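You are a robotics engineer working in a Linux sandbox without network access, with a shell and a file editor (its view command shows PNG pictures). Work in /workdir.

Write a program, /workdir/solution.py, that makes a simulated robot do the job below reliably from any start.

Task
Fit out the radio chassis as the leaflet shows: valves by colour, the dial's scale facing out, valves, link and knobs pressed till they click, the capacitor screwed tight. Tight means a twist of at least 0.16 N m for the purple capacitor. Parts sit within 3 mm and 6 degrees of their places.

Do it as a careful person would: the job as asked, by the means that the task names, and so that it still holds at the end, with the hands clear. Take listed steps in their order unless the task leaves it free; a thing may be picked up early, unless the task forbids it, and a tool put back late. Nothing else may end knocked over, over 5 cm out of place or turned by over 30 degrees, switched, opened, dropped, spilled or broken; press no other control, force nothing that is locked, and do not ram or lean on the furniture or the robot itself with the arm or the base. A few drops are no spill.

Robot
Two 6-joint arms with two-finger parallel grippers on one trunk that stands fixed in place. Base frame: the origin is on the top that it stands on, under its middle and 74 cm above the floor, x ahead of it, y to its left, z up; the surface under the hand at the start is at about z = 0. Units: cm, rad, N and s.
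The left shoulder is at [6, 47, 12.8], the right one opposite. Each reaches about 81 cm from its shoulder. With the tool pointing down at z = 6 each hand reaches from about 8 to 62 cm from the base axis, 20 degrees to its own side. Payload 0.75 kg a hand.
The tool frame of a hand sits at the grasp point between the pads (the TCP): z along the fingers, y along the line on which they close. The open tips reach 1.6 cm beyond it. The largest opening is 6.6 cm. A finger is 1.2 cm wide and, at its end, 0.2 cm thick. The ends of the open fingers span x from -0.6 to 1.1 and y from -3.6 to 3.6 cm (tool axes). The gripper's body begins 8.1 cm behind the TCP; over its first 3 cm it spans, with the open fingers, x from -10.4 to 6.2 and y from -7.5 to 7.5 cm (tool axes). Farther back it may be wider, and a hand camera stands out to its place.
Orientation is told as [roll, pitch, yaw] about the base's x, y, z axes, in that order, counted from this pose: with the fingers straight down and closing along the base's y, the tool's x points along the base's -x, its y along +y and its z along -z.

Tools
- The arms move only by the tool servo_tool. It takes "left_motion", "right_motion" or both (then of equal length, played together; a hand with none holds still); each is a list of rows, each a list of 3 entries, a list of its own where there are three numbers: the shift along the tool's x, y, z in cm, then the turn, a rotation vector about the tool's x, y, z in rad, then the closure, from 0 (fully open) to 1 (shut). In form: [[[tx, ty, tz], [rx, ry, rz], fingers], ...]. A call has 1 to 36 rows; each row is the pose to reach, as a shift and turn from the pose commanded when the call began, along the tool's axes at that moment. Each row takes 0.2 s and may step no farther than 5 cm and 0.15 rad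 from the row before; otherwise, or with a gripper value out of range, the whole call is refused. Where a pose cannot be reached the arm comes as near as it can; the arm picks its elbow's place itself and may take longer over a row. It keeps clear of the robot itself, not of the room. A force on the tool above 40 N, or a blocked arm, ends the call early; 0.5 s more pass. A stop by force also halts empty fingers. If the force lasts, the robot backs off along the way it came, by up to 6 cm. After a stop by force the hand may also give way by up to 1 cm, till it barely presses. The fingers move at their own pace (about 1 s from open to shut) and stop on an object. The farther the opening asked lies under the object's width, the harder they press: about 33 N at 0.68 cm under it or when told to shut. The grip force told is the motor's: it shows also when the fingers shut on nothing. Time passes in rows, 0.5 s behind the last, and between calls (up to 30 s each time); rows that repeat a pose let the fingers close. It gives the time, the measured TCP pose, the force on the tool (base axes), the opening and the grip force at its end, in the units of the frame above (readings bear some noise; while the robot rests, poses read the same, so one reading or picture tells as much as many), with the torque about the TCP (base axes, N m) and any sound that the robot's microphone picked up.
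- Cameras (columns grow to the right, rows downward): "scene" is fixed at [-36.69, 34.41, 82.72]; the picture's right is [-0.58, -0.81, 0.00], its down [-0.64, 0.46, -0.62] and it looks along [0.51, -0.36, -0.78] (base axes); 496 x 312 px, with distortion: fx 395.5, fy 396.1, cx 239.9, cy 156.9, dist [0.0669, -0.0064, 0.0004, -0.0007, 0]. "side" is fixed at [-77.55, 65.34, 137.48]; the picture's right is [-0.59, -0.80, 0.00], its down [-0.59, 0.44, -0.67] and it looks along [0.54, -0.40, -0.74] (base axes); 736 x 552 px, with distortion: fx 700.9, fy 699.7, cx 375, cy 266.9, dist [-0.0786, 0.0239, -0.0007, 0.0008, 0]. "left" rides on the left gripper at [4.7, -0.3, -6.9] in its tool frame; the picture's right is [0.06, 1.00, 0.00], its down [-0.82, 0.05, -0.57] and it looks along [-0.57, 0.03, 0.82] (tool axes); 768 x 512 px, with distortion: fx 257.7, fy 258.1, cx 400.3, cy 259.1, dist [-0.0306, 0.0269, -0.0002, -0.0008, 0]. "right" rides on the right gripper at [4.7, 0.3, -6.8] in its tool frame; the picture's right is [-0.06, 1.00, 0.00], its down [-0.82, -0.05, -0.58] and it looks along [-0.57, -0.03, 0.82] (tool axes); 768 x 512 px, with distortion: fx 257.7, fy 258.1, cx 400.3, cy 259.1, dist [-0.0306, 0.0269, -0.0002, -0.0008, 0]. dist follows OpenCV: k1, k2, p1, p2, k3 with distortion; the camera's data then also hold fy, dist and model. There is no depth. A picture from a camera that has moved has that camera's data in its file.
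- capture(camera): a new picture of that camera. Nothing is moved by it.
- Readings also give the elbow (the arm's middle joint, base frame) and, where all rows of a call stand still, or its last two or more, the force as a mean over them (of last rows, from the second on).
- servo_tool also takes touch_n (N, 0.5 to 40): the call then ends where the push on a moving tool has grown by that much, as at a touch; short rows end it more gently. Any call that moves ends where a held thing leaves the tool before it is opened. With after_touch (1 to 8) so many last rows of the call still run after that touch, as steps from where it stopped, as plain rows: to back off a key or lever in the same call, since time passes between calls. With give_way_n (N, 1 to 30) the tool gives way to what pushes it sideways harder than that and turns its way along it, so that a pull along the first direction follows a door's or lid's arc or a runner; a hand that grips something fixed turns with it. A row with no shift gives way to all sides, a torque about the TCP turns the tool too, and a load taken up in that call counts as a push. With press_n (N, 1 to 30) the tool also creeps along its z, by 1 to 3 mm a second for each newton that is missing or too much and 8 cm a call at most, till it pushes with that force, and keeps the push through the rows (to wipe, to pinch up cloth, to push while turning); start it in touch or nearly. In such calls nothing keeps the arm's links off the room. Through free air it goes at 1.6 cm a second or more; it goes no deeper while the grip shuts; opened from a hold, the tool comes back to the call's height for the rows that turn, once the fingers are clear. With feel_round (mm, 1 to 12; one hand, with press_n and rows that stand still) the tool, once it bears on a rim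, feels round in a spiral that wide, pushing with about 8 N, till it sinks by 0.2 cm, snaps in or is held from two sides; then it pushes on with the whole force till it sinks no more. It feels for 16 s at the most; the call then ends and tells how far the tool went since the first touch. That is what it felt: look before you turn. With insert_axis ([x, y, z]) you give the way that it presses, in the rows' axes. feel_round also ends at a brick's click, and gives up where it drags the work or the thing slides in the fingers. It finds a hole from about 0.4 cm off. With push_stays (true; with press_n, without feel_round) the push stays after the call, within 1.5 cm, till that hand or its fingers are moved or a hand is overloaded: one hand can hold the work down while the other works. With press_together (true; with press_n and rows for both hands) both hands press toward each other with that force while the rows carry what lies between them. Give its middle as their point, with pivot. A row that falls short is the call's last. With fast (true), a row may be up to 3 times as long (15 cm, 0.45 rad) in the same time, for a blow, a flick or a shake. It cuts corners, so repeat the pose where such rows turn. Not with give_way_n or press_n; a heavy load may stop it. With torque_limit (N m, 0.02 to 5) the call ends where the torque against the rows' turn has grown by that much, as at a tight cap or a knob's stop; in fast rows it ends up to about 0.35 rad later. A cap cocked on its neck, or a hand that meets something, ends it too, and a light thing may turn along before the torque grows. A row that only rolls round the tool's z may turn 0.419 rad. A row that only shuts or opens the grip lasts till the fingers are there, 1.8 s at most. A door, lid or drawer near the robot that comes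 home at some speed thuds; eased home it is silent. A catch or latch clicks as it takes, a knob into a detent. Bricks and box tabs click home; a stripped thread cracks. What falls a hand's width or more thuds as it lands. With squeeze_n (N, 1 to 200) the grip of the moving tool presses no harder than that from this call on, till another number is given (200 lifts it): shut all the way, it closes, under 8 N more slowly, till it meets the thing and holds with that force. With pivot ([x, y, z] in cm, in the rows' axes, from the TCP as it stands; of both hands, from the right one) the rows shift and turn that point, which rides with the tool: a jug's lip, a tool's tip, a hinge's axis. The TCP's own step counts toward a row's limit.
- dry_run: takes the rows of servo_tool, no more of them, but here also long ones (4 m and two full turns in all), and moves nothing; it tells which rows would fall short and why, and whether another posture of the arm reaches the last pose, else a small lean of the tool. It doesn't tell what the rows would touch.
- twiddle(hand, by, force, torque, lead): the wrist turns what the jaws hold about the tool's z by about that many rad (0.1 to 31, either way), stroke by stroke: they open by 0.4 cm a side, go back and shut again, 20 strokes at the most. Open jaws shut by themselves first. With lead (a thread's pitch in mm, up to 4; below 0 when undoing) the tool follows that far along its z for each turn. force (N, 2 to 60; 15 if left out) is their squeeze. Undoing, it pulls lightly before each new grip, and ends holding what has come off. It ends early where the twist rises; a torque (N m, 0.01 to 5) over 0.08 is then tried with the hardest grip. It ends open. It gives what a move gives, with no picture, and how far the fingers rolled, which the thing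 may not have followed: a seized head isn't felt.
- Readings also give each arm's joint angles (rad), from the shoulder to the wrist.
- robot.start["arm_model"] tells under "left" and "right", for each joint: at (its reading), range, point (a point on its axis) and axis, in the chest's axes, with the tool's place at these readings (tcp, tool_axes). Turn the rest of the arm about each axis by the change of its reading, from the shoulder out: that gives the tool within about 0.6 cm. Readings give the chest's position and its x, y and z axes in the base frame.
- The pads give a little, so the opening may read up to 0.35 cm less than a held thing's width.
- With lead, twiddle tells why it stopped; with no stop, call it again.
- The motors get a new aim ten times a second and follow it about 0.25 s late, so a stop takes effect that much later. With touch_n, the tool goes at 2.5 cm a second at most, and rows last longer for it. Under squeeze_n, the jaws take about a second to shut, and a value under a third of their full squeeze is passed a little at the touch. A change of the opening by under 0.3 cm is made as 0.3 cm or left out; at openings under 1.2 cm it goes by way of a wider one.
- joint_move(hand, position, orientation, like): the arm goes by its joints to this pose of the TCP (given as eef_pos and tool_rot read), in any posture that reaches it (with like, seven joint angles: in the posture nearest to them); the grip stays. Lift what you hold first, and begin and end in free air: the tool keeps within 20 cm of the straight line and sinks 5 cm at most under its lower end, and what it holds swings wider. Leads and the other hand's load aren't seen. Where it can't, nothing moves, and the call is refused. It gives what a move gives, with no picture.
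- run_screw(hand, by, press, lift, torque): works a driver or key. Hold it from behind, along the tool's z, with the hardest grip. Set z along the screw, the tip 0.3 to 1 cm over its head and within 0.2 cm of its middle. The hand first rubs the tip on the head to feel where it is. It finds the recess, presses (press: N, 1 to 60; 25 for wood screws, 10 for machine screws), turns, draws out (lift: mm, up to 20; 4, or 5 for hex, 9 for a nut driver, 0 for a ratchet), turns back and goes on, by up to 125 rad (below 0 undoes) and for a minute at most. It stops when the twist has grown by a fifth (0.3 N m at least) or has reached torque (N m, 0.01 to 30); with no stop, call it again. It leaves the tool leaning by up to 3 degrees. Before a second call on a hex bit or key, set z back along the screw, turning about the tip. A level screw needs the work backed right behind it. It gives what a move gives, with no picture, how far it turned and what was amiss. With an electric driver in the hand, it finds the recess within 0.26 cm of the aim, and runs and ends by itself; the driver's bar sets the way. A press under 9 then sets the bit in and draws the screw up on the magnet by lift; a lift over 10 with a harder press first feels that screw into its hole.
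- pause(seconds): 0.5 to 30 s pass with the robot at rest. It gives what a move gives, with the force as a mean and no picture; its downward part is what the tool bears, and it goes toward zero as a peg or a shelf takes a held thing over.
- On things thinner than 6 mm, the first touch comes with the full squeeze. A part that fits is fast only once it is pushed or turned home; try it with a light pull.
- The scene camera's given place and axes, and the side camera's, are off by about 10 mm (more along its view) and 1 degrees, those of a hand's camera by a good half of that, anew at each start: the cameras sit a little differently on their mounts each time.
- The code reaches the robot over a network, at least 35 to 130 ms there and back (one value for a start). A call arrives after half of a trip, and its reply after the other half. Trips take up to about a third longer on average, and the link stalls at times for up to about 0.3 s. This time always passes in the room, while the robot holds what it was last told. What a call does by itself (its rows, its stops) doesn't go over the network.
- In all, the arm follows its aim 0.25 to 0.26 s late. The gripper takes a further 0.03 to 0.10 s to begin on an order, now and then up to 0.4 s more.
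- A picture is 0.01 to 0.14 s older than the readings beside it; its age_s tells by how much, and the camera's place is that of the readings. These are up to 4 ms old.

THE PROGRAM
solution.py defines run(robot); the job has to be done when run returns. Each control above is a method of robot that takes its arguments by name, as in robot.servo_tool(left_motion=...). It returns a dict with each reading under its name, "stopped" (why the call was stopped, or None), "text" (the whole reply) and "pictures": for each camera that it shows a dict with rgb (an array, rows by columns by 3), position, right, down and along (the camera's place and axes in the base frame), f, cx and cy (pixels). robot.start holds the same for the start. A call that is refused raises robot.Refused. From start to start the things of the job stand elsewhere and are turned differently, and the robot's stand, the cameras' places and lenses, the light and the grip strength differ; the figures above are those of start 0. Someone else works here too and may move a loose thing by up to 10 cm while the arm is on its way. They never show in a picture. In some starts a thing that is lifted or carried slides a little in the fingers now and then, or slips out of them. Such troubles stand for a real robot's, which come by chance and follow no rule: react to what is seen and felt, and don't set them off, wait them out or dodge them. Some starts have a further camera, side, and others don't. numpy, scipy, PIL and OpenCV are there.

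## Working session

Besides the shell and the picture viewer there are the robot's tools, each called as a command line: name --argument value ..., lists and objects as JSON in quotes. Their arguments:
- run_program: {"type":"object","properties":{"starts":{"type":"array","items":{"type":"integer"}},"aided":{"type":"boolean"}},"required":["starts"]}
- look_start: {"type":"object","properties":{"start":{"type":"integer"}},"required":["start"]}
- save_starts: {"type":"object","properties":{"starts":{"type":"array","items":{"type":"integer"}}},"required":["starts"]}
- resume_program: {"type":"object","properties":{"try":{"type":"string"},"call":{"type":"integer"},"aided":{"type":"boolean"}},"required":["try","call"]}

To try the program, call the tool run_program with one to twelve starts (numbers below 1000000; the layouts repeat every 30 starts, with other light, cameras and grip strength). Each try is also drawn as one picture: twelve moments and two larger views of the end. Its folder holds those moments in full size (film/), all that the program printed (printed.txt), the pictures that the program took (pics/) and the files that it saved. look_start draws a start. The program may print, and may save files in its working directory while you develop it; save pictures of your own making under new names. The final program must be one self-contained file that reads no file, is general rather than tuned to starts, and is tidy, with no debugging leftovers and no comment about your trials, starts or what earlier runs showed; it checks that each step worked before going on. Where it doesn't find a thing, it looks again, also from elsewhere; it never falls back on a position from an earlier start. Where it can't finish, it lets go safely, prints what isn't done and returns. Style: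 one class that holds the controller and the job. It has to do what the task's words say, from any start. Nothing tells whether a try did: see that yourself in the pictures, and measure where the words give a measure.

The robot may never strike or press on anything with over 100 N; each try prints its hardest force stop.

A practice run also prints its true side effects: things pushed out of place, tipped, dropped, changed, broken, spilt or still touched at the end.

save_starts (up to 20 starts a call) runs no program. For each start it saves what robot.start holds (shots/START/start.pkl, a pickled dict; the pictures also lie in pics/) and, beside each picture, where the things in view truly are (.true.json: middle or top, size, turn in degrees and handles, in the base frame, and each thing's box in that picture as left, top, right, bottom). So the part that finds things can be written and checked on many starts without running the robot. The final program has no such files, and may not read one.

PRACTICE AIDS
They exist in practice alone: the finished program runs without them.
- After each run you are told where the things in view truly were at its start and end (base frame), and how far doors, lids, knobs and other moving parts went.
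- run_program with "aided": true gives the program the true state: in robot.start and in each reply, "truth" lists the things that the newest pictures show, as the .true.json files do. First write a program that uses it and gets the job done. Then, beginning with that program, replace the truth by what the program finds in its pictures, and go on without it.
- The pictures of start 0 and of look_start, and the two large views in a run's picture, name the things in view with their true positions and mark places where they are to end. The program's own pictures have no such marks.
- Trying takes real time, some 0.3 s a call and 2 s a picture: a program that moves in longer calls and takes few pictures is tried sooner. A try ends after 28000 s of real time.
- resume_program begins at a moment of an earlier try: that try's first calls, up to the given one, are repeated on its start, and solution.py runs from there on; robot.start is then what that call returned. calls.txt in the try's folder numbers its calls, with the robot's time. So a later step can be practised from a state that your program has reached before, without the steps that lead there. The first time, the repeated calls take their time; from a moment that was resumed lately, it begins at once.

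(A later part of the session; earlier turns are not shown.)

```bash
cd /workdir && cat dev/src/3w_look.py dev/src/4solid.py
```

```text
# A look is a thing's edges: outline rows, and for the face on either side its normal and its paint.
Look = namedtuple("Look", "rows normals colours least sharp")


def body(plan, profile, pose=np.eye(4), pitch=0.4):
    """The edges of a shape whose plan is scaled by a profile of (radius, height, paint of the next face)."""
    corners = apply(pose, [np.c_[radius * plan, np.full(len(plan), z)] for radius, z, _ in profile])
    ahead = np.roll(corners, -1, 1)
    normals = np.cross(ahead[:-1] - corners[1:], ahead[1:] - corners[:-1])
    normals /= np.linalg.norm(normals, axis=2, keepdims=True)
    found = []
    for i, k in np.ndindex(normals.shape[:2]):
        for end, faces in ((ahead[i, k], [(i, k), (i - 1, k)]), (corners[i + 1, k], [(i, k - 1), (i, k)])):
            length = np.linalg.norm(end - corners[i, k])
            if length > 0.05 and faces[1][0] >= 0:
                sides, paints = [normals[face] for face in faces], [profile[j][2] for j, _ in faces]
                colours = [PAINTS.get(paint, (0, 0, 0)) for paint in paints]
                least = [2 if paint is None else 0.5 if paint in SHINY else -2 for paint in paints]
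                sharp = paints[0] != paints[1] or sides[0] @ sides[1] < 0.5
                found += [(row, sides, colours, least, sharp)
                          for row in line(corners[i, k], end, max(1, int(length / pitch)))]
    return found


@functools.cache
def look_of(name, fallen):
    disc, square = circle((0, 0, 0), 1.005, 24)[:, :2], np.array([[1, 1], [-1, 1], [-1, -1], [1, -1]])
    if name == "can":
        box = [(0, 0, "inside"), (1.38, 0, None), (1.52, 0, "metal"), (1.52, 5.79, "metal"), (0, 5.79, None)]
        found = body(square, box) + body(disc[::2], [(1, 5.93, "metal"), (0.41, 5.93, "brass"), (0, 5.93, None)])
    elif name == "dial":
        plate = body(square * (2.75, 5.98), [(0, -0.19, "scale"), (1, -0.19, None), (1, 0.19, "back"), (0, 0.19, None)],
                     frame((0, 0, 2.75), spin((0, np.pi / 2, 0))), 0.3)
        strip = [(0, 5.05, None), (1, 5.05, "strip"), (1, 5.53, "strip"), (0, 5.53, None)]
        found = ([edge for edge in plate if edge[0][2] > 1.5 and abs(edge[0][1]) > 5.25]
                 + [edge for edge in body(square * (0.237, 5.25), strip) if abs(edge[0][1]) < 5.24]
                 + [edge for edge in body(square * (0.237, 5.25), strip, pitch=0.05)
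                    if abs(edge[0][1]) > 5.24 and edge[0][2] > 5.52])
    elif name == "leaflet":
        found = body(square * (15, 21), [(0, -0.1, None), (1, -0.1, None), (1, 0, "paper"), (0, 0, None)],
                     LEANING @ frame((0, 0, 15), spin((0, -np.pi / 2, 0))), 1.5)
    elif name in VALVES:
        top, bulge = KINDS[name].height, KINDS[name].width > 3.2
        found = body(disc, [(0, 1.26, None), (1.47, 1.26, name), (1.47, 3.04, None)], pitch=0.19)
        for radius, low, high, paint in ((0.99, 4.08, 4.09, "mica"), (0.64, 4.08, top - 1.48, "anode"),
                                         (0.97, top - 1.48, top - 1.47, "mica")):
            found += body(disc[::2] * 1.02, [(0, low, None), (radius, low, paint), (radius, high, None)], pitch=0.5)
        cap = [(0, top - 0.65), (0.89, top - 0.65), (0.75, top - 0.35), (0.4, top - 0.15), (0, top - 0.1)]
        glass = ([(1.71, 0.717 * top), (1.09, top - 1.32), (1.09, top - 0.45), (0.88, top - 0.06)] if bulge
                 else [(1.39, top - 0.47), (1.03, top - 0.22)])
        for profile in (cap, [(1.32, 3.04), *glass, (0, top)]):
            found += body(disc, [(*corner, None) for corner in profile], pitch=0.8)
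    else:
        found = body(disc, PROFILES.get("fallen " * fallen + name, PROFILES[name]))
    return Look(*map(np.array, zip(*found)))


def shown(look, eye):
    """For each edge that shows from eye, which of its two faces are turned that way."""
    faces = ((eye - look.rows[:, :3])[:, None] * look.normals).sum(2) > 0
    return faces & ((faces[:, 0] != faces[:, 1]) | look.sharp)[:, None]


def unlike(picture, points, colours):
    """How far the picture is from the given colours at points in the camera's axes; shade counts less than hue."""
    off = sample(picture.logs, pixels(picture, points)) - colours
    shade = off.mean(-1)
    return 0.5 * (((off ** 2).sum(-1) - 3 * shade ** 2) / 0.25 ** 2 + (shade / 0.55) ** 2)


def probes(picture, rows, into, shifts):
    """Outline points in the camera's axes for each shift, which are in view, and a pixel's step to their left."""
    points = apply(into, rows[:, :3])
    left = np.cross(rows[:, 3:6] @ into[:3, :3].T, points)
    left *= points[:, 2:] / picture.focal[0] / np.linalg.norm(left, axis=1, keepdims=True)
    points = points + (shifts @ picture.pose[:3, :3])[:, None]
    return points, sample(picture.clear, pixels(picture, points)) * (points[..., 2] > 1), left


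def match(picture, name, pose, shifts, depth=3):
    """For each shift of pose: how well the paints end at the outline, summed, and the count of its points in view."""
    look, into = look_of(name, lying(pose)), inverse(picture.pose) @ pose
    row, side = np.nonzero(shown(look, inverse(into)[:3, 3]) & (look.normals @ pose[2, :3] > look.least))
    points, seen, left = probes(picture, look.rows[row], into, shifts)
    inward, colours = depth * left * (1 - 2 * side)[:, None], np.float32(look.colours[row, side])
    inside, outside = unlike(picture, points + inward, colours), unlike(picture, points - inward, colours)
    return (np.exp(-np.minimum(inside, outside)) * np.tanh(2 * (outside - inside)) * seen).sum(1), seen.sum(1)


def contrast(picture, name, pose, shifts):
    """For each shift of pose: how crisp an edge the picture has along the outline, whatever its colours."""
    look, into = look_of(name, lying(pose)), inverse(picture.pose) @ pose
    points, seen, left = probes(picture, look.rows[shown(look, inverse(into)[:3, 3]).any(1)], into, shifts)
    at = pixels(picture, points)
    across = pixels(picture, points + 1.5 * left) - at
    steps = [np.linalg.norm(sample(picture.logs, at + way) - sample(picture.logs, at - way), axis=2)
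             for way in (across, across[..., ::-1] * (1, -1))]
    return ((steps[0] - steps[1]) / (steps[0] + steps[1] + 0.12) * seen).sum(1), seen.sum(1)


def search(pictures, name, rests, key, pitch, area):
    """Tries a look in each of its rests all over an area, wherever the paint of key shows at the height of key.

    Yields the best matches in turn."""
    xs, ys = (np.arange(low, high, pitch) for low, high in area)
    places = grid(xs, ys, [0])

    def widened(values, by):
        return cv2.dilate(values.reshape(len(xs), -1), np.ones((by, by))).ravel()

    hope = np.zeros(len(places))
    for picture in pictures:
        at = apply(inverse(picture.pose), places + key[1] * UP)
        hope += (unlike(picture, at, np.float32(PAINTS[key[0]])) < 0.7) * sample(picture.clear, pixels(picture, at))
    hopeful = np.flatnonzero(widened(hope, 5))
    tiles = places[hopeful, :2] // (16 * pitch) @ (1, 1000)
    total, count = np.zeros((2, len(rests), len(places)), np.float32)
    for picture, (k, rest) in itertools.product(pictures, enumerate(rests)):
        gain = np.zeros(len(places), np.float32)
        for tile in np.unique(tiles[np.linalg.norm(places[hopeful, :2] - picture.pose[:2, 3], axis=1) < 36]):
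            some = hopeful[tiles == tile]
            middle = places[some].mean(0)
            gain[some], points = match(picture, name, shifted(rest, middle), places[some] - middle, 2 + 4 * pitch)
            count[k, some] += points
        total[k] += widened(gain, 3) if pitch < 0.5 else gain
    scores = total / (count + 30) * (count > 0)
    for _ in range(8):
        k, best = np.unravel_index(scores.argmax(), scores.shape)
        yield scores[k, best], shifted(rests[k], places[best])
        scores[:, np.linalg.norm(places - places[best], axis=1) < 2.7] = 0


def in_view(picture, name, pose):
    """What share of a part lies in the free field of a picture."""
    points = apply(inverse(picture.pose) @ pose, part_points(name))
    return (sample(picture.clear, pixels(picture, points)) * (points[:, 2] > 1)).mean()


def rate(picture, name, pose, shifts=np.zeros((1, 3))):
    """For each shift of pose: how well a look matches the picture, from 0 to 1."""
    gain, count = np.add(match(picture, name, pose, shifts), np.multiply(2, contrast(picture, name, pose, shifts)))
    return gain / (count.max() + 24)


def locate(picture, name, pose, pivot, spread, shifts, turns=((0, 0, 0),), margin=0.0):
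    """Fits a look near pose or, if that is better by margin, near the best of some shifts and turns.

    These and spread are in pivot's axes. Gives the pose and its rating."""
    look, reaches = look_of(name, lying(pose)), (5, 4, 3, 2)
    if name == "dial":
        picture, reaches = SimpleNamespace(**{**vars(picture), "clear": picture.whole}), (8, 6, *reaches)

    def posed(values):
        return pivot @ step(values) @ inverse(pivot) @ pose

    def fitted(start):
        fit = fit_outline(picture, lambda eye: look.rows[shown(look, eye).any(1)],
                          lambda values: inverse(picture.pose) @ posed(start + values), spread, reaches)
        return posed(start + fit.values), rate(picture, name, posed(start + fit.values))[0]

    coarse = np.array([rate(picture, name, posed((0, 0, 0, *turn)), shifts @ pivot[:3, :3].T) for turn in turns])
    turn, shift = np.unravel_index(coarse.argmax(), coarse.shape)
    near, far = fitted(np.zeros(6)), fitted(np.r_[shifts[shift], turns[turn]])
    return far if far[1] > near[1] + margin else near


def relocate(picture, name, pose, reach):
    """Seeks a part that stands or lies within reach of pose. Gives its pose and its rating."""
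    round_ = KINDS[name].turns > 4 and pose[2, 2] > 0.9
    for pitch, yaw in ((reach / 9, 0.09), (0.06, 0.03)):
        steps = np.arange(-9, 10) * pitch
        pivot = frame(apply(pose, KINDS[name].height / 2 * UP), spin((0, 0, heading(pose))))
        pose, rating = locate(picture, name, pose, pivot, [0.3, 0.3, 0.12, 1e-5, 1e-5, 1e-5 if round_ else 0.05],
                              grid(steps, steps, [0]), grid([0], [0], [0] if round_ else np.arange(-2, 3) * yaw))
    return pose, rating


# A block with its foot at pose; its upright edges are rounded by radius, and all edges by bevel.
Solid = namedtuple("Solid", "pose size radius bevel", defaults=(0.0, 0.0))


def block(x, y, size):
    return Solid(upright(x, y, 0), size)


def post(x, y, width, height):
    return Solid(upright(x, y, 0), (width, width, height), width / 2)


def part_solid(name, pose):
    kind = KINDS[name]
    radius, bevel = kind.width / 2 * (kind.turns > 4), 1.45 * (name in VALVES)
    return Solid(pose, (kind.width, kind.length, kind.height), radius, bevel)


def on_its_side(name, x, y, yaw):
    """The pose of a part that lies on the table with its top toward yaw."""
    kind = KINDS[name]
    return upright(x, y, kind.width / 2, yaw) @ step((0, 0, 0, 0, np.pi / 2, 0)) @ frame(-kind.height / 2 * UP)


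def end_for_end(name, pose):
    """The pose in which a part fills the same room with its top and foot exchanged."""
    return pose @ frame(KINDS[name].height * UP, spin((np.pi, 0, 0)))


def chassis_solids():
    return [block(0, 0, (19, 32, DECK + 0.2)), block(6.8, -12, (4.6, 6.4, 9.2)), post(*STUD, 1.2, 5.8),
            *(post(*place, 3.2, 5.65) for place in SOCKETS.values()), *(post(*place, 2.4, 9.0) for place in COILS),
            *(post(*place, 1.2, 5.8) for place in SPINDLES),
            *(block(SLOT[0], SLOT[1] + end, (1.3, 1.4, 7.0)) for end in (-5.9, 5.9))]


def distances(points, solids):
    """For each set of points (sets, points, 3), its least distance to each solid; negative inside."""
    least = np.full((len(points), len(solids)), 9.0)
    low, high = points.min(1), points.max(1)
    for k, (pose, size, radius, bevel) in enumerate(solids):
        middle, half = apply(pose, size[2] / 2 * UP), np.array(size) / 2
        span = abs(pose[:3, :3]) @ half + 2.5
        near = ((low < middle + span) & (high > middle - span)).all(1)
        out = abs((points[near] - middle) @ pose[:3, :3]) - half + (radius, radius, bevel)
        plan = np.hypot(*np.maximum(out[..., :2], 0).T).T + np.minimum(out[..., :2].max(-1), 0) - radius + bevel
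        gaps = np.hypot(np.maximum(plan, 0), np.maximum(out[..., 2], 0)) + np.minimum(np.maximum(plan, out[..., 2]), 0)
        least[near, k] = gaps.min(1) - bevel
    return least


def hand_points(gap):
    """Points on the gripper's surface, in the tool's axes."""
    points = []
    for back, side in itertools.product((0, 0.7, 1.5, 2.4, 3.4, 4.5, 5.7, 7, 8.3), (1, -1)):
        outer = gap / 2 + min(0.25 + 0.42 * back, 2.8)
        across = np.linspace(-0.2 - 0.36 * back, 0.95 + 0.22 * back, 3)
        points += [(x, side * y, 1.6 - back) for x in across for y in (outer, gap / 2)]
    around = np.arange(8) * np.pi / 4
    return np.vstack([points, grid((-2.4, 0, 2.4), np.linspace(-7.5, 7.5, 9), (-8.1,)),
                      grid(np.linspace(-10.4, -4, 4), (-2.5, 0, 2.5), (-8.1,)), grid((-10.4,), (-2.5, 2.5), (-11,)),
                      *(grid((x,), (-2.1, 0, 2.1), (z,)) for x, z in ((4.7, -6.9), (6.4, -5.7), (7.7, -7.6))),
                      *(np.c_[4.5 * np.cos(around), 4.5 * np.sin(around), np.full(8, z)] for z in (-13, -18, -23))])


def part_points(name):
    """Points on a part's surface, in its own axes."""
    kind = KINDS[name]
    if kind.turns > 4:
        plan = circle((0, 0, 0), kind.width / 2, 8)[:, :3]
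    else:
        along = np.linspace(-0.5, 0.5, 2 + int(kind.length / 1.6)) * kind.length
        plan = grid((-kind.width / 2, kind.width / 2), along, [0])
    return np.vstack([plan + share * kind.height * UP for share in (0, 0.5, 1)])


def attitude(pose, shoulder):
    """A tool pose as its place, its fingers' tilt, and its yaw from the line that leads out from the shoulder."""
    tilt = np.cross(-UP, pose[:3, 2]) / np.sinc(np.arccos(np.clip(-pose[2, 2], -1, 1)) / np.pi)
    ahead, out = (spin(-tilt) @ pose[:3, :3] @ DOWN)[:, 0], pose[:3, 3] - shoulder
    return np.r_[pose[:3, 3], tilt[:2], np.angle(complex(*ahead[:2]) / complex(*out[:2]))]


def from_attitude(values, shoulder):
    yaw = values[5] + np.arctan2(values[1] - shoulder[1], values[0] - shoulder[0])
    return frame(values[:3], spin((*values[3:5], 0)) @ spin((0, 0, yaw)) @ DOWN)
```

```bash
cd /workdir && cat dev/src/5arm.py dev/src/7see.py
```

```text
class RadioFitter:
    def __init__(self, robot):
        self.robot = robot
        self.state = robot.start
        self.base = frame((-20, 0, 0))      # the robot's base; set when the chassis is found
        self.arms = {hand: self.new_arm(hand) for hand in ("right", "left")}
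        self.parts = []                     # each with name, pose and fitted
        self.fixtures = {}                  # solids that were found by looking
        self.clicked = False

    # ---- the arms' model

    def new_arm(self, hand):
        start = self.robot.start
        model, chest = start["arm_model"][hand], np.array(start["chest position"])
        axes = np.array(model["axis"])[JOINTS]
        left, _, right = np.linalg.svd(np.array(model["tool_axes"]).T)
        arm = SimpleNamespace(hand=hand, side=1 if hand == "left" else -1, at=np.array(model["at"])[JOINTS],
                              axes=axes / np.linalg.norm(axes, axis=1, keepdims=True),
                              points=np.array(model["point"])[JOINTS] + chest,
                              limits=np.array(model["range"])[JOINTS],
                              tcp=frame(np.array(model["tcp"]) + chest, left @ right),
                              errors=np.zeros(12), camera_shift=np.zeros(6), sightings=[], setbacks=[],
                              local=np.eye(4), lead=np.zeros(6), closure=0.0, post=None,
                              part=None, held=None, taken=None, jolted=False)
        arm.mount = inverse(self.read_pose(arm)) @ develop(start["pictures"][hand]).told
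        return arm

    def other(self, arm):
        return self.arms["left" if arm.hand == "right" else "right"]

    def read_pose(self, arm):
        axes = Rotation.from_euler("xyz", self.state[arm.hand + "_tool_rot"]).as_matrix() @ DOWN
        return frame(self.state[arm.hand + "_eef_pos"], axes)

    def joints(self, arm):
        """Joint angles that give the pose as read, which is told more finely than they are."""
        return self.solve(arm, self.read_pose(arm), np.array(self.state[arm.hand + "_joint angles"])[JOINTS])

    def forward(self, arm, angles):
        """The tool's pose in the base frame, its Jacobian, and the joints' places."""
        pose, axes, points = np.eye(4), [], []
        for axis, point, angle in zip(arm.axes, arm.points, angles - arm.at):
            axes.append(pose[:3, :3] @ axis)
            points.append(apply(pose, point))
            turn = spin(axis * angle)
            pose = pose @ frame(point - turn @ point, turn)
        pose, axes, points = pose @ arm.tcp, np.array(axes), np.array(points)
        return pose, np.r_[np.cross(axes, pose[:3, 3] - points).T, axes.T], points

    def solve(self, arm, goal, angles):
        """Joint angles for a pose in the base frame, or None."""
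        for _ in range(25):
            pose, jacobian, _ = self.forward(arm, angles)
            miss = np.r_[goal[:3, 3] - pose[:3, 3], cv2.Rodrigues(goal[:3, :3] @ pose[:3, :3].T)[0].ravel()]
            change = np.linalg.lstsq(jacobian, miss, rcond=1e-5)[0]
            angles = angles + change / max(1, abs(change).max() / 0.5)
            if abs(change).max() < 2e-4:
                return angles
        return None

    def bend(self, arm, angles, errors):
        """How far the true joints lie from their readings: a fixed offset and a sag under gravity."""
        _, jacobian, points = self.forward(arm, angles)
        lever = np.cross(points[5] - points, -UP) * jacobian[3:].T / 30
        return errors[:6] + lever.sum(1) * np.array([0, errors[6], errors[7], 0, errors[8], 0])

    def true_pose(self, arm, angles, errors=None):
        errors = arm.errors if errors is None else errors
        bent = self.forward(arm, angles + self.bend(arm, angles, errors))[0]
        return arm.local @ shifted(self.base @ bent, errors[9:])

    def where(self, arm):
        return self.true_pose(arm, self.joints(arm))

    def shoulder(self, arm):
        return apply(self.base, arm.points[1]) + arm.errors[9:]

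    def angles_for(self, arm, goal, near=None):
        """The joint readings at which the tool truly is at goal, or None if it is out of reach."""
        goal = inverse(self.base) @ shifted(inverse(arm.local) @ goal, -arm.errors[9:])
        if near is None:
            out = goal[:2, 3] - arm.points[0][:2]
            swing = np.arctan2(out[1], out[0]) * arm.axes[0][2]
            roll = swing - heading(goal) * arm.axes[0][2]
            near = np.array([swing, 0.2, 1.4, 0, 1.5, (roll + np.pi) % (2 * np.pi) - np.pi])
        angles = self.solve(arm, goal, near)
        if angles is None:
            return None
        angles = angles - self.bend(arm, angles, arm.errors)
        return angles if ((angles > arm.limits[:, 0] + 0.03) & (angles < arm.limits[:, 1] - 0.03)).all() else None

    # ---- moving

    def call(self, name, **arguments):
        reply = getattr(self.robot, name)(**arguments)
        if "left_eef_pos" in reply:
            self.state = reply
        for sound in re.findall("snap|pop", str(reply.get("heard"))):
            self.clicked = sound == "snap"
        return reply

    def gap(self, arm):
        return self.state[arm.hand + "_finger_gap"]

    def slack(self, arm, angles):
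        """How far a joint's command must lead it to overcome friction, and to bear the arm's weight."""
        points = self.forward(arm, angles)[2]
        out = np.linalg.norm((points[5] - points[1])[:2]) - 30
        return (np.array([2.5, 9.3 + 0.28 * out, 8.7, 3.5, 3.5, 3.0]) * 1e-3,
                np.array([0, -9 - 0.55 * out, -7, 0, -1.5, 0]) * 1e-3)

    def command(self, arm, aims, **options):
        """Sends the joints' aims, row by row, as poses of the tool."""
        before = self.joints(arm)
        origin = previous = self.forward(arm, before + arm.lead + self.slack(arm, before)[1])[0]
        rows = []
        for aim in aims:
            pose = self.forward(arm, aim + self.slack(arm, aim)[1])[0]
            way = six(inverse(previous) @ pose)
            parts = int(max(np.linalg.norm(way[:3]) / 4.3, np.linalg.norm(way[3:]) / 0.145)) + 1
            rows += [previous @ step(way * (k + 1) / parts) for k in range(parts)]
            previous = pose
        while rows:
            count = next((k for k, pose in enumerate(rows[:36])
                          if np.linalg.norm(six(inverse(origin) @ pose)[3:]) > 2.8), 36)
            batch, rows = rows[:count], rows[count:]
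            motion = [[way[:3].tolist(), way[3:].tolist(), arm.closure]
                      for way in (six(inverse(origin) @ pose) for pose in batch)]
            reply = self.call("servo_tool", **{arm.hand + "_motion": motion}, **options)
            origin = batch[-1]
            if reply["stopped"]:
                arm.lead = -self.slack(arm, self.joints(arm))[1]
                return reply
        arm.lead = aims[-1] - self.joints(arm)
        return reply

    def play(self, arm, path, free=True, **options):
        """Follows joint angles, leading each joint that has to move by its friction."""
        last = self.joints(arm)
        sense, aims = np.clip(arm.lead / self.slack(arm, last)[0], -1, 1), []
        for angles in path:
            moving = abs(angles - last) > 8e-4
            sense, last = np.where(moving, np.sign(angles - last), sense), np.where(moving, angles, last)
            band = self.slack(arm, last)[0]
            aims.append(last + sense * band)
        reply = self.command(arm, aims, **options)
        if free:
            arm.lead = np.clip(arm.lead, -band, band)
        return reply

    def push(self, arm, pose, force, at):
        """Presses down on a point with the tool at pose, by winding up the soft joints."""
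        angles = self.angles_for(arm, pose, self.joints(arm))
        load = self.load(arm, angles, -force * UP, at)
        aim = angles + load + np.clip(load / 0.003, -1, 1) * self.slack(arm, angles)[0]
        return self.command(arm, [(self.joints(arm) + arm.lead + aim) / 2, aim])

    def rest(self, arm):
        """Takes the load off the joints without moving the tool."""
        angles = self.joints(arm)
        return self.command(arm, [angles + arm.lead / 2, angles + 0.4 * np.clip(arm.lead, -0.01, 0.01)])

    def load(self, arm, angles, force, at):
        """How far the joints must be led for the tool to exert a force at a point."""
        jacobian = self.forward(arm, angles)[1]
        lever = at - self.true_pose(arm, angles)[:3, 3]
        return np.r_[force, np.cross(lever, force)] @ jacobian / STIFFNESS

    def straight(self, arm, start, goal, angles, stride):
        way = np.r_[goal[:3, 3] - start[:3, 3], six(goal @ inverse(start))[3:]]
        count = int(max(np.linalg.norm(way[:3]) / stride, np.linalg.norm(way[3:]) / 0.1)) + 1
        path = []
        for share in np.arange(1, count + 1) / count:
            pose = frame(start[:3, 3] + share * way[:3], spin(share * way[3:]) @ start[:3, :3])
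            angles = self.angles_for(arm, pose, angles)
            if angles is None:
                raise Trouble("the way is out of reach")
            path.append(angles)
        return path

    def move(self, arm, *goals, stride=1.5, **options):
        """Goes through the goals on straight lines."""
        start, path = self.where(arm), [self.joints(arm)]
        for goal in goals:
            path += self.straight(arm, start, goal, path[-1], stride)
            start = goal
        return self.play(arm, path[1:], **options)

    def settle(self, arm, goal, within=0.07, tries=4):
        for _ in range(tries):
            miss = six(inverse(goal) @ self.where(arm))
            if np.linalg.norm(miss[:2]) < within and abs(miss[2]) < 2 * within and abs(miss[3:]).max() < within / 6:
                return
            self.move(arm, goal)

    def grip(self, arm, gap, **options):
        arm.closure = float(np.clip(1 - gap / OPEN, 0, 1))
        aim = self.joints(arm) + arm.lead
        stopped = self.call("servo_tool", **{arm.hand + "_motion": [[[0, 0, 0], [0, 0, 0], arm.closure]] * 2},
                            **options)["stopped"]
        arm.lead = -self.slack(arm, aim)[1] if stopped else aim - self.joints(arm)

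    # ---- seeing

    def snap(self, arm):
        """A picture from the hand's camera, with that camera's pose as the arm's model gives it."""
        picture = develop(self.call("capture", camera=arm.hand)["pictures"][arm.hand])
        near = self.joints(arm)
        picture.angles = self.solve(arm, picture.told @ inverse(arm.mount), near)
        picture.arm, picture.gap = arm, self.gap(arm)
        picture.whole = picture.clear
        self.aim(picture)
        arm.picture = picture
        return picture

    def camera(self, arm):
        return arm.mount @ step(arm.camera_shift)

    def finger_mask(self, picture, gap):
        """Which pixels of a hand's picture the fingers leave free."""
        free = picture.whole.copy()
        for side in (1, -1):
            corners = np.vstack([FINGER, [[-3.5, 12, -7.5], [2.6, 12, -5.5]]]) + (0, gap / 2, 0)
            outline = pixels(picture, apply(inverse(self.camera(picture.arm)), corners * (1, side, 1))).astype(np.int32)
            cv2.fillPoly(free, [outline], 0)
            cv2.polylines(free, [outline], True, 0, 5)
        return free

    def aim(self, picture):
        picture.pose = self.true_pose(picture.arm, picture.angles) @ self.camera(picture.arm)
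        picture.clear = self.finger_mask(picture, picture.gap)

    def marks_in_view(self, arm, pose, gap):
        """How many points of the chassis's outline the camera would see with the tool at pose."""
        camera = pose @ self.camera(arm)
        at = pixels(arm.picture, apply(inverse(camera), chassis_outline(camera[:3, 3])[:, :3]))
        return int(sample(self.finger_mask(arm.picture, gap), at).sum())

    def fit_chassis(self, picture, guess, slack):
        """Fits the chassis's outline in a picture, beginning with a guess at the camera's pose."""
        hand = guess @ inverse(self.camera(picture.arm))

        def posed(values):
            return hand @ step(values) @ self.camera(picture.arm)

        spread, reaches = slack * np.repeat((0.15, 0.006), 3), (14, 10) * (slack > 2) + (6, 4, 3, 2, 2)
        fit = fit_outline(picture, chassis_outline, lambda values: inverse(posed(values)), spread, reaches)
        fit.pose = posed(fit.values)
        return fit

    def sight_chassis(self, picture, slack):
        """Corrects the picture's pose by the chassis's rings, and keeps it for the arm's calibration."""
        fit = self.fit_chassis(picture, picture.pose, slack)
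        if fit.share < 0.5:         # the chassis may have been nudged
            around = np.arange(-1.2, 1.3, 0.8)
            wide = [self.fit_chassis(picture, shifted(picture.pose, shift), 5) for shift in grid(around, around, [0])]
            other = self.fit_chassis(picture, max(wide, key=lambda each: each.hits).pose, slack)
            fit = other if other.share > 0.5 and other.hits > 1.6 * fit.hits else fit
        if fit.hits < 25 or fit.share < 0.2:
            return False
        picture.pose = fit.pose
        wobble = np.diag(np.array([0.05, 0.05, 0.05, 0.002, 0.002, 0.002]) ** 2)
        doubt = np.linalg.inv(fit.information + np.diag([1, 1, 1, 400, 400, 400]) * 0.1) + wobble
        picture.arm.sightings.append((picture.angles, picture.pose, np.linalg.cholesky(np.linalg.inv(doubt)).T))
        return True

    def calibrate(self, arm):
        """Fits the arm's errors to all its sightings of the chassis."""
        back = inverse(self.camera(arm))
        spread = np.array([0.02, 0.012, 0.012, 0.04, 0.03, 0.07, 0.004, 0.004, 0.004, 0.6, 0.6, 0.15])

        def misses(errors):
            return np.array([weight @ six(inverse(pose @ back) @ self.true_pose(arm, angles, errors))
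                             for angles, pose, weight in arm.sightings])

        miss = misses(arm.errors)
        slopes = np.stack([misses(arm.errors + 0.01 * e) - miss for e in np.diag(spread)], -1) * 100
        for _ in range(3):
            change = np.zeros(12)
            for _ in range(8):
                trust = (1 + ((miss + slopes @ change) ** 2).sum(1) / 30) ** -0.5
                rows, wanted = (slopes * trust[:, None, None]).reshape(-1, 12), (miss * trust[:, None]).ravel()
                change = -np.linalg.solve(rows.T @ rows + np.eye(12), rows.T @ wanted + arm.errors / spread)
            arm.errors = arm.errors + change * spread
            miss = misses(arm.errors)

    def calibrate_camera(self, arm, pictures):
        """Finds the camera's true place on the hand from the outline of the open fingers."""
        mean = SimpleNamespace(**vars(pictures[0]))
        mean.rgb, mean.clear = np.mean([picture.rgb for picture in pictures], 0), mean.whole
        rows = finger_outline(mean.gap)
        shifts = grid(np.arange(-1.6, 1.7, 0.1), np.arange(-1.6, 1.7, 0.1), np.arange(-2.4, 2.5, 0.15))
        points = apply(inverse(arm.mount), rows[:, :3])
        inward = np.cross(rows[:, 3:6] @ arm.mount[:3, :3], points)
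        inward *= 0.1 / np.linalg.norm(inward, axis=1, keepdims=True)
        logs = np.log(mean.rgb @ LUMA + 8).astype(np.float32)
        inside, outside = (sample(logs, pixels(mean, points + k * inward - shifts[:, None])) for k in (1, -1))
        first = np.r_[shifts[np.minimum(outside - inside, 0.8).sum(1).argmax()], 0, 0, 0]
        fit = fit_outline(mean, lambda eye: rows, lambda v: inverse(arm.mount @ step(first + v)),
                          [0.5, 0.5, 0.5, 0.005, 0.005, 0.005])
        if fit.share < 0.5:
            raise Trouble("the fingers are not seen")
        arm.camera_shift = first + fit.values

    def find_chassis(self, picture):
        """Searches the picture for the row of coloured rings; gives how the chassis lies from its guess."""
        rows = np.vstack([circle((*place, DECK), 2.35, 10, RING_STEPS[name]) for name, place in SOCKETS.items()])
        inward = 0.45 * np.cross(UP, rows[:, 3:6])
        logs, places = np.log(picture.rgb + 8), grid(np.arange(-12, 12, 0.5), np.arange(-18, 18, 0.5), [0])
        best = (0, None)
        for yaw, rise in itertools.product(np.arange(-0.24, 0.25, 0.04), (-1, 0, 1)):
            turned = upright(0, 0, rise, yaw)
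            inner, outer = (pixels(picture, apply(inverse(picture.pose), apply(turned, rows[:, :3] + k * inward)
                                                  + places[:, None])) for k in (1, -1))
            miss = np.linalg.norm(sample(logs, inner) - sample(logs, outer) - rows[:, 6:9], axis=2)
            match = np.clip(0.7 - miss / np.linalg.norm(rows[:, 6:9], axis=1), 0, 1) * sample(picture.clear, inner)
            score = np.sqrt(match.reshape(len(places), len(SOCKETS), -1).mean(2)).mean(1)
            if score.max() > best[0]:
                best = (score.max(), shifted(turned, places[score.argmax()]))
        return best[1] if best[0] > 0.3 else None

    def learn_arm(self, arm, first):
        """Looks at the chassis from several sides, to learn where it stands and how the arm errs."""
        self.park(self.other(arm))
        side, pictures = arm.side, [develop(self.robot.start["pictures"][arm.hand])]
        pictures[0].whole, pictures[0].gap = pictures[0].clear, self.robot.start[arm.hand + "_finger_gap"]
        for x, y in ((18, 12), (24, 20), (14, 4), (26, 6)):
            self.travel(arm, self.base @ tool((x, side * y, 23), 0, -0.25))
            pictures.append(self.snap(arm))
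            found = self.find_chassis(pictures[-1])
            if found is not None:
                break
        else:
            raise Trouble("the chassis is not found")
        if first:
            self.base = inverse(frame(found[:3, 3] * (1, 1, 0))) @ self.base
            found = frame(found[:3, 3] * UP, found[:3, :3])
            self.aim(pictures[-1])
        pictures[-1].pose = inverse(found) @ pictures[-1].pose
        self.sight_chassis(pictures[-1], 10)
        self.calibrate_camera(arm, pictures)
        self.calibrate(arm)
        middle = self.base[1, 3]
        for x, y, z, yaw, lean in ((-3, 16, 17, -0.7, -0.1), (2, 5, 16, 0.6, -0.2), (-2, 3, 14, 0, 0.1),
                                   (3, 12, 22, -1.2, -0.1), (-1, 22, 19, -0.3, -0.35)):
            self.travel(arm, tool((x, side * y + middle * (0.6 if side * middle > 0 else 0), z), side * yaw, lean))
            pictures.append(self.snap(arm))
            if self.sight_chassis(pictures[-1], 5):
                self.calibrate(arm)
        self.calibrate_camera(arm, pictures)
        if len(arm.sightings) < 3:
            raise Trouble("the chassis is seen too seldom to calibrate the arm")
        self.calibrate(arm)
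        return pictures[1:]
```

```bash
cd /workdir && cat dev/src/6plan.py; cat dev/solution_log.py; cat dev/hs.py dev/hs4.py dev/dat.py
```

```text
    # ---- planning

    def solids(self, without=None):
        """All that a hand must keep clear of."""
        x, y = self.base[:2, 3]
        own = [post(x, y, 10.6, 6.5), post(x, y, 7.6, 13),
               Solid(frame((x, y, 10), spin((0, -0.35, 0))), (5, 5, 50), 2.5)]
        for arm in self.arms.values():
            own += [post(*self.shoulder(arm)[:2], 20, 2), post(*self.shoulder(arm)[:2], 13, 16)]
        return [Solid(upright(0, 0, -9), (300, 300, 9)), *chassis_solids(), *own, *self.fixtures.values(),
                *(part_solid(part.name, part.pose) for part in self.parts if part is not without)]

    def headroom(self, arm, pose):
        """How far the tool can rise before the arm is stretched out; negative if it is out of reach."""
        out = apply(pose, WRIST) - self.shoulder(arm)
        return np.sqrt(max(REACH ** 2 - out[0] ** 2 - out[1] ** 2, 0)) - out[2]

    def route(self, arm, start, goal, angles, body, solids):
        """Joint angles for a way up, across and down that is as low as the things around allow, or None."""
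        shoulder = self.shoulder(arm)
        first, last = attitude(start, shoulder), attitude(goal, shoulder)
        count = int(max(np.linalg.norm((last - first)[:3]) / 2.5, abs(last - first)[3:].max() / 0.11)) + 2
        stages = np.linspace(first, last, count)
        out = stages[:, :2] - shoulder[:2]
        radius = np.linalg.norm(out, axis=1, keepdims=True)
        stages[:, :2] = shoulder[:2] + out * np.maximum(1, min(radius[0], radius[-1]) / radius)
        level = [from_attitude(stage, shoulder) for stage in stages]
        room = np.array([self.headroom(arm, pose) for pose in level])
        points, best = np.array([apply(pose, body) for pose in level]), (0.4, None)
        for height in np.arange(stages[:, 2].min(), 32, 1.5):
            rises = np.maximum(np.minimum(height - stages[:, 2], room), 0)
            clear = distances(points + rises[:, None, None] * UP, solids).min()
            if clear > best[0] + 0.05:
                best = (clear, rises)
            if clear > 1.6:
                break
        if best[1] is None:
            return None
        poses = [shifted(pose, rise * UP) for pose, rise in zip(level, best[1])]
        poses, path = [start, poses[0], *poses, poses[-1], goal], [angles]
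        try:
            for here, there in zip(poses, poses[1:]):
                path += self.straight(arm, here, there, path[-1], 3)
        except Trouble:
            return None
        return path[1:]

    def passes(self, arm, path):
        """Asks the robot whether it can follow a path without meeting itself."""
        origin = inverse(self.read_pose(arm))
        ways = [six(origin @ self.forward(arm, angles)[0]) for angles in path[::-1][::len(path) // 30 + 1][::-1]]
        motion = [[way[:3].tolist(), way[3:].tolist(), arm.closure] for way in ways]
        return "every row is in reach" in self.call("dry_run", **{arm.hand + "_motion": motion})

    def body(self, arm):
        points = hand_points(self.gap(arm))
        return points if arm.part is None else np.vstack([points, apply(arm.held, part_points(arm.part.name))])

    def travel(self, arm, goal):
        """Takes the hand, with what it holds, over everything to goal."""
        arm.local, arm.post = np.eye(4), None
        path = self.route(arm, self.where(arm), goal, self.joints(arm), self.body(arm), self.solids(arm.part))
        if path is None:
            raise Trouble("there is no free way")
        stopped = self.play(arm, path)["stopped"]
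        if stopped or np.linalg.norm((self.where(arm) - goal)[:3, 3]) > 1.5:
            raise Trouble(stopped or "the arm did not get there")

    def park(self, arm):
        if arm.post == "watching" and self.other(arm).part is None:
            self.park(self.other(arm))
        if arm.post != "parked":
            self.travel(arm, self.base @ tool((24, arm.side * 44, 24)))
            arm.post = "parked"

    def watch(self, arm):
        """Has a free hand face the dial's place, since the hand that holds the dial sees it only edgewise."""
        with contextlib.suppress(Trouble):
            self.grip(arm, OPEN)
            self.travel(arm, tool((-22, SLOT[1] + 9 * arm.side, 11), -0.5 * arm.side, 0.55))
            arm.post = "watching"

    def grasps(self, part, final):
        """The tool's poses in a part's axes at which it can be held, each with its cost."""
        name, kind = part.name, KINDS[part.name]
        if name == "capacitor" and final:
            yield 0, tool((0, 0, kind.hold + PAD[2]))
            return
        for lean, yaw in itertools.product(STEEP if lying(part.pose) else kind.leans,
                                           (np.pi / 2, -np.pi / 2) if name == "dial" else (0,)):
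            cost = abs(lean) * (6 if lean < 0 and name != "knob" else 1.5) + 4 * lean ** 2 + 3 * (yaw < 0)
            grasp = tool((0, -np.sign(yaw), kind.hold), yaw, lean) @ inverse(frame(PAD))
            yield 4 + 3 * final if lying(part.pose) else cost, grasp

    def stations(self, arm, name, pose, grasp, rise, solids, seated):
        """The ways round in which a hand can come down on a part at pose, each with its cost."""
        kind, found = KINDS[name], []
        turned = [pose @ upright(0, 0, 0, 2 * np.pi * k / kind.turns) for k in range(kind.turns)]
        if name == "shield" and lying(pose):        # its ends are alike
            turned += [end_for_end(name, each) for each in turned]
        turned = [each for each in turned if self.headroom(arm, each @ grasp) > rise
                  and abs((each @ grasp)[2, 1]) < 0.13 and (each @ grasp)[2, 2] < -0.4]
        if not turned:
            return []
        body = hand_points(kind.width + PLAY)
        swept = np.vstack([apply(grasp, body) + lift * UP for lift in np.arange(0, rise, 2.5)])
        for each, clear in zip(turned, distances(np.array([apply(each, swept) for each in turned]), solids)):
            angles = self.angles_for(arm, each @ grasp) if clear.min() > 0.25 else None
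            if angles is not None and abs(angles[5]) < 2.85:
                stretch = np.linalg.norm(apply(each @ grasp, WRIST) + rise * UP - self.shoulder(arm))
                cost = (3 * np.maximum(1.5 - clear[1:], 0) ** 2).sum() + (max(stretch - 53, 0) / 4) ** 2
                cost += 0.5 * abs(angles[3]) + 0.1 * abs(angles[5])
                cost += 20 * max(0.6 - angles[4], 0) * (grasp[2, 2] > -0.72)
                for setback in arm.setbacks:
                    cost += 3 * np.exp(-((six(inverse(setback) @ each @ grasp) / np.repeat((8, 0.4), 3)) ** 2).sum())
                if seated:
                    hovering = shifted(each @ grasp, (kind.hover - kind.seat) * UP)
                    cost += 2 * max(1 - self.marks_in_view(arm, hovering, kind.gap) / 90, 0)
                found.append(SimpleNamespace(cost=cost, pose=each, angles=angles, failures=0))
        return found

    def plans(self, part, seat, final=True):
        """The ways for one hand to bring a part to a seat, cheapest first."""
        kind, others, plans = KINDS[part.name], self.solids(part), []
        lift, hover = max(kind.height - kind.hold + 3, 5), kind.hover if final else seat[2, 3] + 2.8
        for arm, (cost, grasp) in itertools.product(self.arms.values(), self.grasps(part, final)):
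            if plans and cost > min(plan.cost for plan in plans) + 3:
                continue
            picks = self.stations(arm, part.name, part.pose, grasp, lift, others, False)
            places = picks and self.stations(arm, part.name, seat, grasp, max(hover - seat[2, 3], lift), others, True)
            plans += [SimpleNamespace(cost=cost + pick.cost + place.cost, arm=arm, part=part, grasp=grasp, lift=lift,
                                      pick=pick, place=place, hover=hover, final=final)
                      for pick, place in itertools.product(picks, places)]
        return sorted(plans, key=lambda plan: plan.cost)

    def feasible(self, plan, margin):
        """Tries a plan's whole way in thought, a margin beyond the part, and marks the end of it that fails."""
        arm, part, grasp, seat = plan.arm, plan.part, plan.grasp, plan.place.pose
        if plan.pick.failures > 2 or plan.place.failures > 2:
            return False
        self.park(self.other(arm))
        above = shifted(plan.pick.pose @ grasp, plan.lift * UP)
        hand = hand_points(KINDS[part.name].width + PLAY)
        there = self.route(arm, self.where(arm), above, self.joints(arm), hand, self.solids())
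        inward = (self.shoulder(arm) - above[:3, 3]) * (1, 1, 0)
        inward /= np.linalg.norm(inward)
        beyond = self.angles_for(arm, shifted(plan.pick.pose @ grasp, margin * (0.5 * inward - UP)))
        if there is None or beyond is None or not self.passes(arm, there + [beyond]):
            plan.pick.failures += 3
            return False
        laden = np.vstack([hand, apply(inverse(grasp), part_points(part.name))])
        over = shifted(seat @ grasp, (plan.hover - seat[2, 3]) * UP)
        back = self.route(arm, above, over, there[-1], laden, self.solids(part))
        plan.pick.failures += 1
        plan.place.failures += 1
        return back is not None and self.passes(arm, there + back + [plan.place.angles])

    def spots(self, part, laid):
        """Free places where a part can be stood for a new grip or, if it lies, be laid another way round."""
        table = grid((-6, 2, 10), np.sign(part.pose[1, 3]) * np.array([22, 29, 36])) if lying(part.pose) else []
        if laid:
            spots = [on_its_side(part.name, x, y, yaw) for x, y in table for yaw in np.arange(6) * np.pi / 3]
        else:
            spots = ([upright(x, y, DECK) for x, y in FREE_SPOTS if part.name in ("can", "capacitor")]
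                     + [upright(x, y, 0) for x, y in table])
        points, others = part_points(part.name), self.solids(part)
        return [spot for spot in spots if distances(apply(spot, points)[None] + UP, others).min() > 0.5]

    def detours(self, part, seat, laid):
        """Plans that bring a part to a spot, each with the cost of going on from there."""
        was, plans = part.pose, []
        for spot in self.spots(part, laid):
            part.pose = spot
            onward = self.plans(part, seat)
            if not onward and lying(was):
                onward = self.plans(part, upright(*spot[:2, 3], 0) if laid else spot, False)
            part.pose = was
            for plan in onward and self.plans(part, spot, False):
                plan.cost += onward[0].cost + (1.5 if onward[0].final else 6)
                plans.append(plan)
        return plans

    def options(self, parts, seat):
        """Plans from best to worst: straight to the seat or, if that is awkward, to a spot for a new grip."""
        plans = sorted((plan for part in parts for plan in self.plans(part, seat)), key=lambda plan: plan.cost)
        yield from (plan for plan in plans if plan.cost <= 3)
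        plans = [plan for plan in plans if plan.cost > 3]
        for laid in (False, True):
            plans += [plan for part in parts for plan in self.detours(part, seat, laid)]
            yield from sorted(plans, key=lambda plan: plan.cost)
            plans = []

    def choose(self, name, seat):
        """The best plan that works for a loose part of a kind."""
        parts = [part for part in self.parts if part.name == name and not part.fitted]
        for margin in (1.2, 0):
            for plan in self.options(parts, seat):
                if self.feasible(plan, margin):
                    plan.pick, plan.seat = plan.pick.pose, plan.place.pose
                    return plan
        for part in parts:
            self.lose(part)
        raise Trouble(f"no hand can bring the {name} to its place" if parts else f"no {name} is in sight")
import sys; sys.path.insert(0,'/workdir/dev')
from aid import *
def run(robot): Log(robot).work()
from dat import *
import os
D=[]
for f in sorted(glob.glob('/workdir/runs/*/data.pkl')):
    run=f.split('/')[-2]
    if run[:3]<'015': continue
    taken=None; last=None
    for d in raw(run):
        if d['tag'] in('held','over') and d.get('name')!='dial':
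            if last not in('held','over'): taken=d['held']; seq=(run,d['n'])
            if taken is None: continue
            c=[t for t in d['truth'] if name_of(t)==d['name']]
            if c:
                t=min(c,key=lambda t:np.linalg.norm((pose_of(t,d['y0'])-d['guess'])[:3,3]))
                d.update(run=run,taken=taken,seq=seq,true=t); D.append(d)
        if d['tag']!='watch': last=d['tag']
pickle.dump(D,open('/tmp/held.pkl','wb')); print(len(D),len({d['seq'] for d in D})); print(D[0]['true'])
seen={}
for d in D:
    here=d['pose']@inverse(d['cam']); T=here@d['taken']; k=KINDS[d['name']]
    if lying(T): continue
    t=d['true']; mid=np.array(t['centre'])-(19,d['y0'],0); off=mid-apply(T,k.height/2*UP)
    if np.linalg.norm(off)>0.8 or t['tilt']>8+np.degrees(np.arccos(min(T[2,2],1))): seen.setdefault((d['seq'],d['name']),[]).append(f"{d['n']}:{off.round(1)}t{t['tilt']}")
for k,v in seen.items(): print(k,len(v),' '.join(v[:4]))
from dat import *
from multiprocessing import Pool
cv2.setNumThreads(1)
D=pickle.load(open('/tmp/held.pkl','rb'))
class G(F):
    def where(s,arm): return arm.here
    def gap(s,arm): return arm.gap
def f(i):
    d=D[i]; p=pic(d); name=d['name']; k=KINDS[name]; here=rigid(p.pose@inverse(d['cam']))
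    if lying(here@d['taken']) or d['true']['tilt']>60: return None
    vars(p.arm).update(here=here,gap=9,part=SimpleNamespace(name=name),held=rigid(d['held']),taken=rigid(d['taken']),jolted=False)
    G().sight_held(p); mid=np.array(d['true']['centre'])-(19,d['y0'],0); q=here@p.arm.held
    return d['run'],d['n'],name,round(float(np.linalg.norm(mid-apply(here@d['held'],k.height/2*UP))),2),round(float(np.linalg.norm(mid-apply(q,k.height/2*UP))),2),round(float(np.degrees(np.arccos(min(1,q[2,2]))))),d['true']['tilt']
if __name__=='__main__':
    with Pool(2) as P: R=[r for r in P.map(f,range(len(D)),20) if r]
    print(len(R),np.percentile([r[4] for r in R],[50,90,99]))
    for r in R:
        if (r[4]>.7 or abs(r[5]-r[6])>8) and not (r[0]=='027_start113' and (r[1]>770 or r[2]=='link' and r[1]>310)) and r[6]<90: print(*r)
    print([r[1:] for r in R if r[0]=='027_start113' and (r[1] in(308,595,600,605))])
import sys,glob,pickle; sys.path.insert(0,'/workdir/dev')
from radio import *; import radio; from aid import name_of,pose_of,yaw_of,wrap; from mont import mont
np.set_printoptions(suppress=True,precision=2,linewidth=200)
def raw(run):
    with open(f'/workdir/runs/{run}/data.pkl','rb') as f:
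        while True:
            try: yield pickle.load(f)
            except EOFError: return
class F(RadioFitter):
    def __init__(s): pass
    def camera(s,arm): return arm.cam
def pic(d,run=''):
    p=develop({**d['shot'],'rgb':cv2.imdecode(d['shot']['rgb'],1)[...,::-1]}); vars(p).update({k:v for k,v in d.items() if k!='shot'})
    p.run=run; p.whole=p.clear; p.arm=SimpleNamespace(cam=d['cam'],hand=d['hand'],sightings=[]); p.clear=F().finger_mask(p,p.gap); p.angles=None; return p
def data(runs,want=lambda d:True):
    for run in sorted(r.split('/')[-1] for g in runs.split(',') for r in glob.glob(f'/workdir/runs/{g}*')):
        try:
            for d in raw(run+'/'[:0]):
                if want(d): yield pic(d,run)
        except FileNotFoundError: pass
def show(p,X,half=70,k=2.5,rows=None,pose=None,gam=.8,text=None,col=(0,255,0)):
    u=pixels(p,apply(inverse(p.pose),X)); M=np.array([[-k,0,k*(half+u[0])],[0,-k,k*(half+u[1])]])
    o=cv2.warpAffine(p.rgb,M,(int(2*half*k),)*2,flags=cv2.INTER_CUBIC); o=np.ascontiguousarray((255*(np.clip(o,0,255)/255)**gam).astype(np.uint8)[...,::-1])
    if rows is not None:
        for q in pixels(p,apply(inverse(p.pose)@(np.eye(4) if pose is None else pose),rows[:,:3])):
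            x,y=(M@[*q,1]).round().astype(int)
            if 0<=x<o.shape[1]-1 and 0<=y<o.shape[0]-1: o[y:y+(1+(k>1.6)),x:x+(1+(k>1.6))]=col
    if text: cv2.putText(o,text,(3,13),0,0.45,(0,255,255),1)
    return o
```

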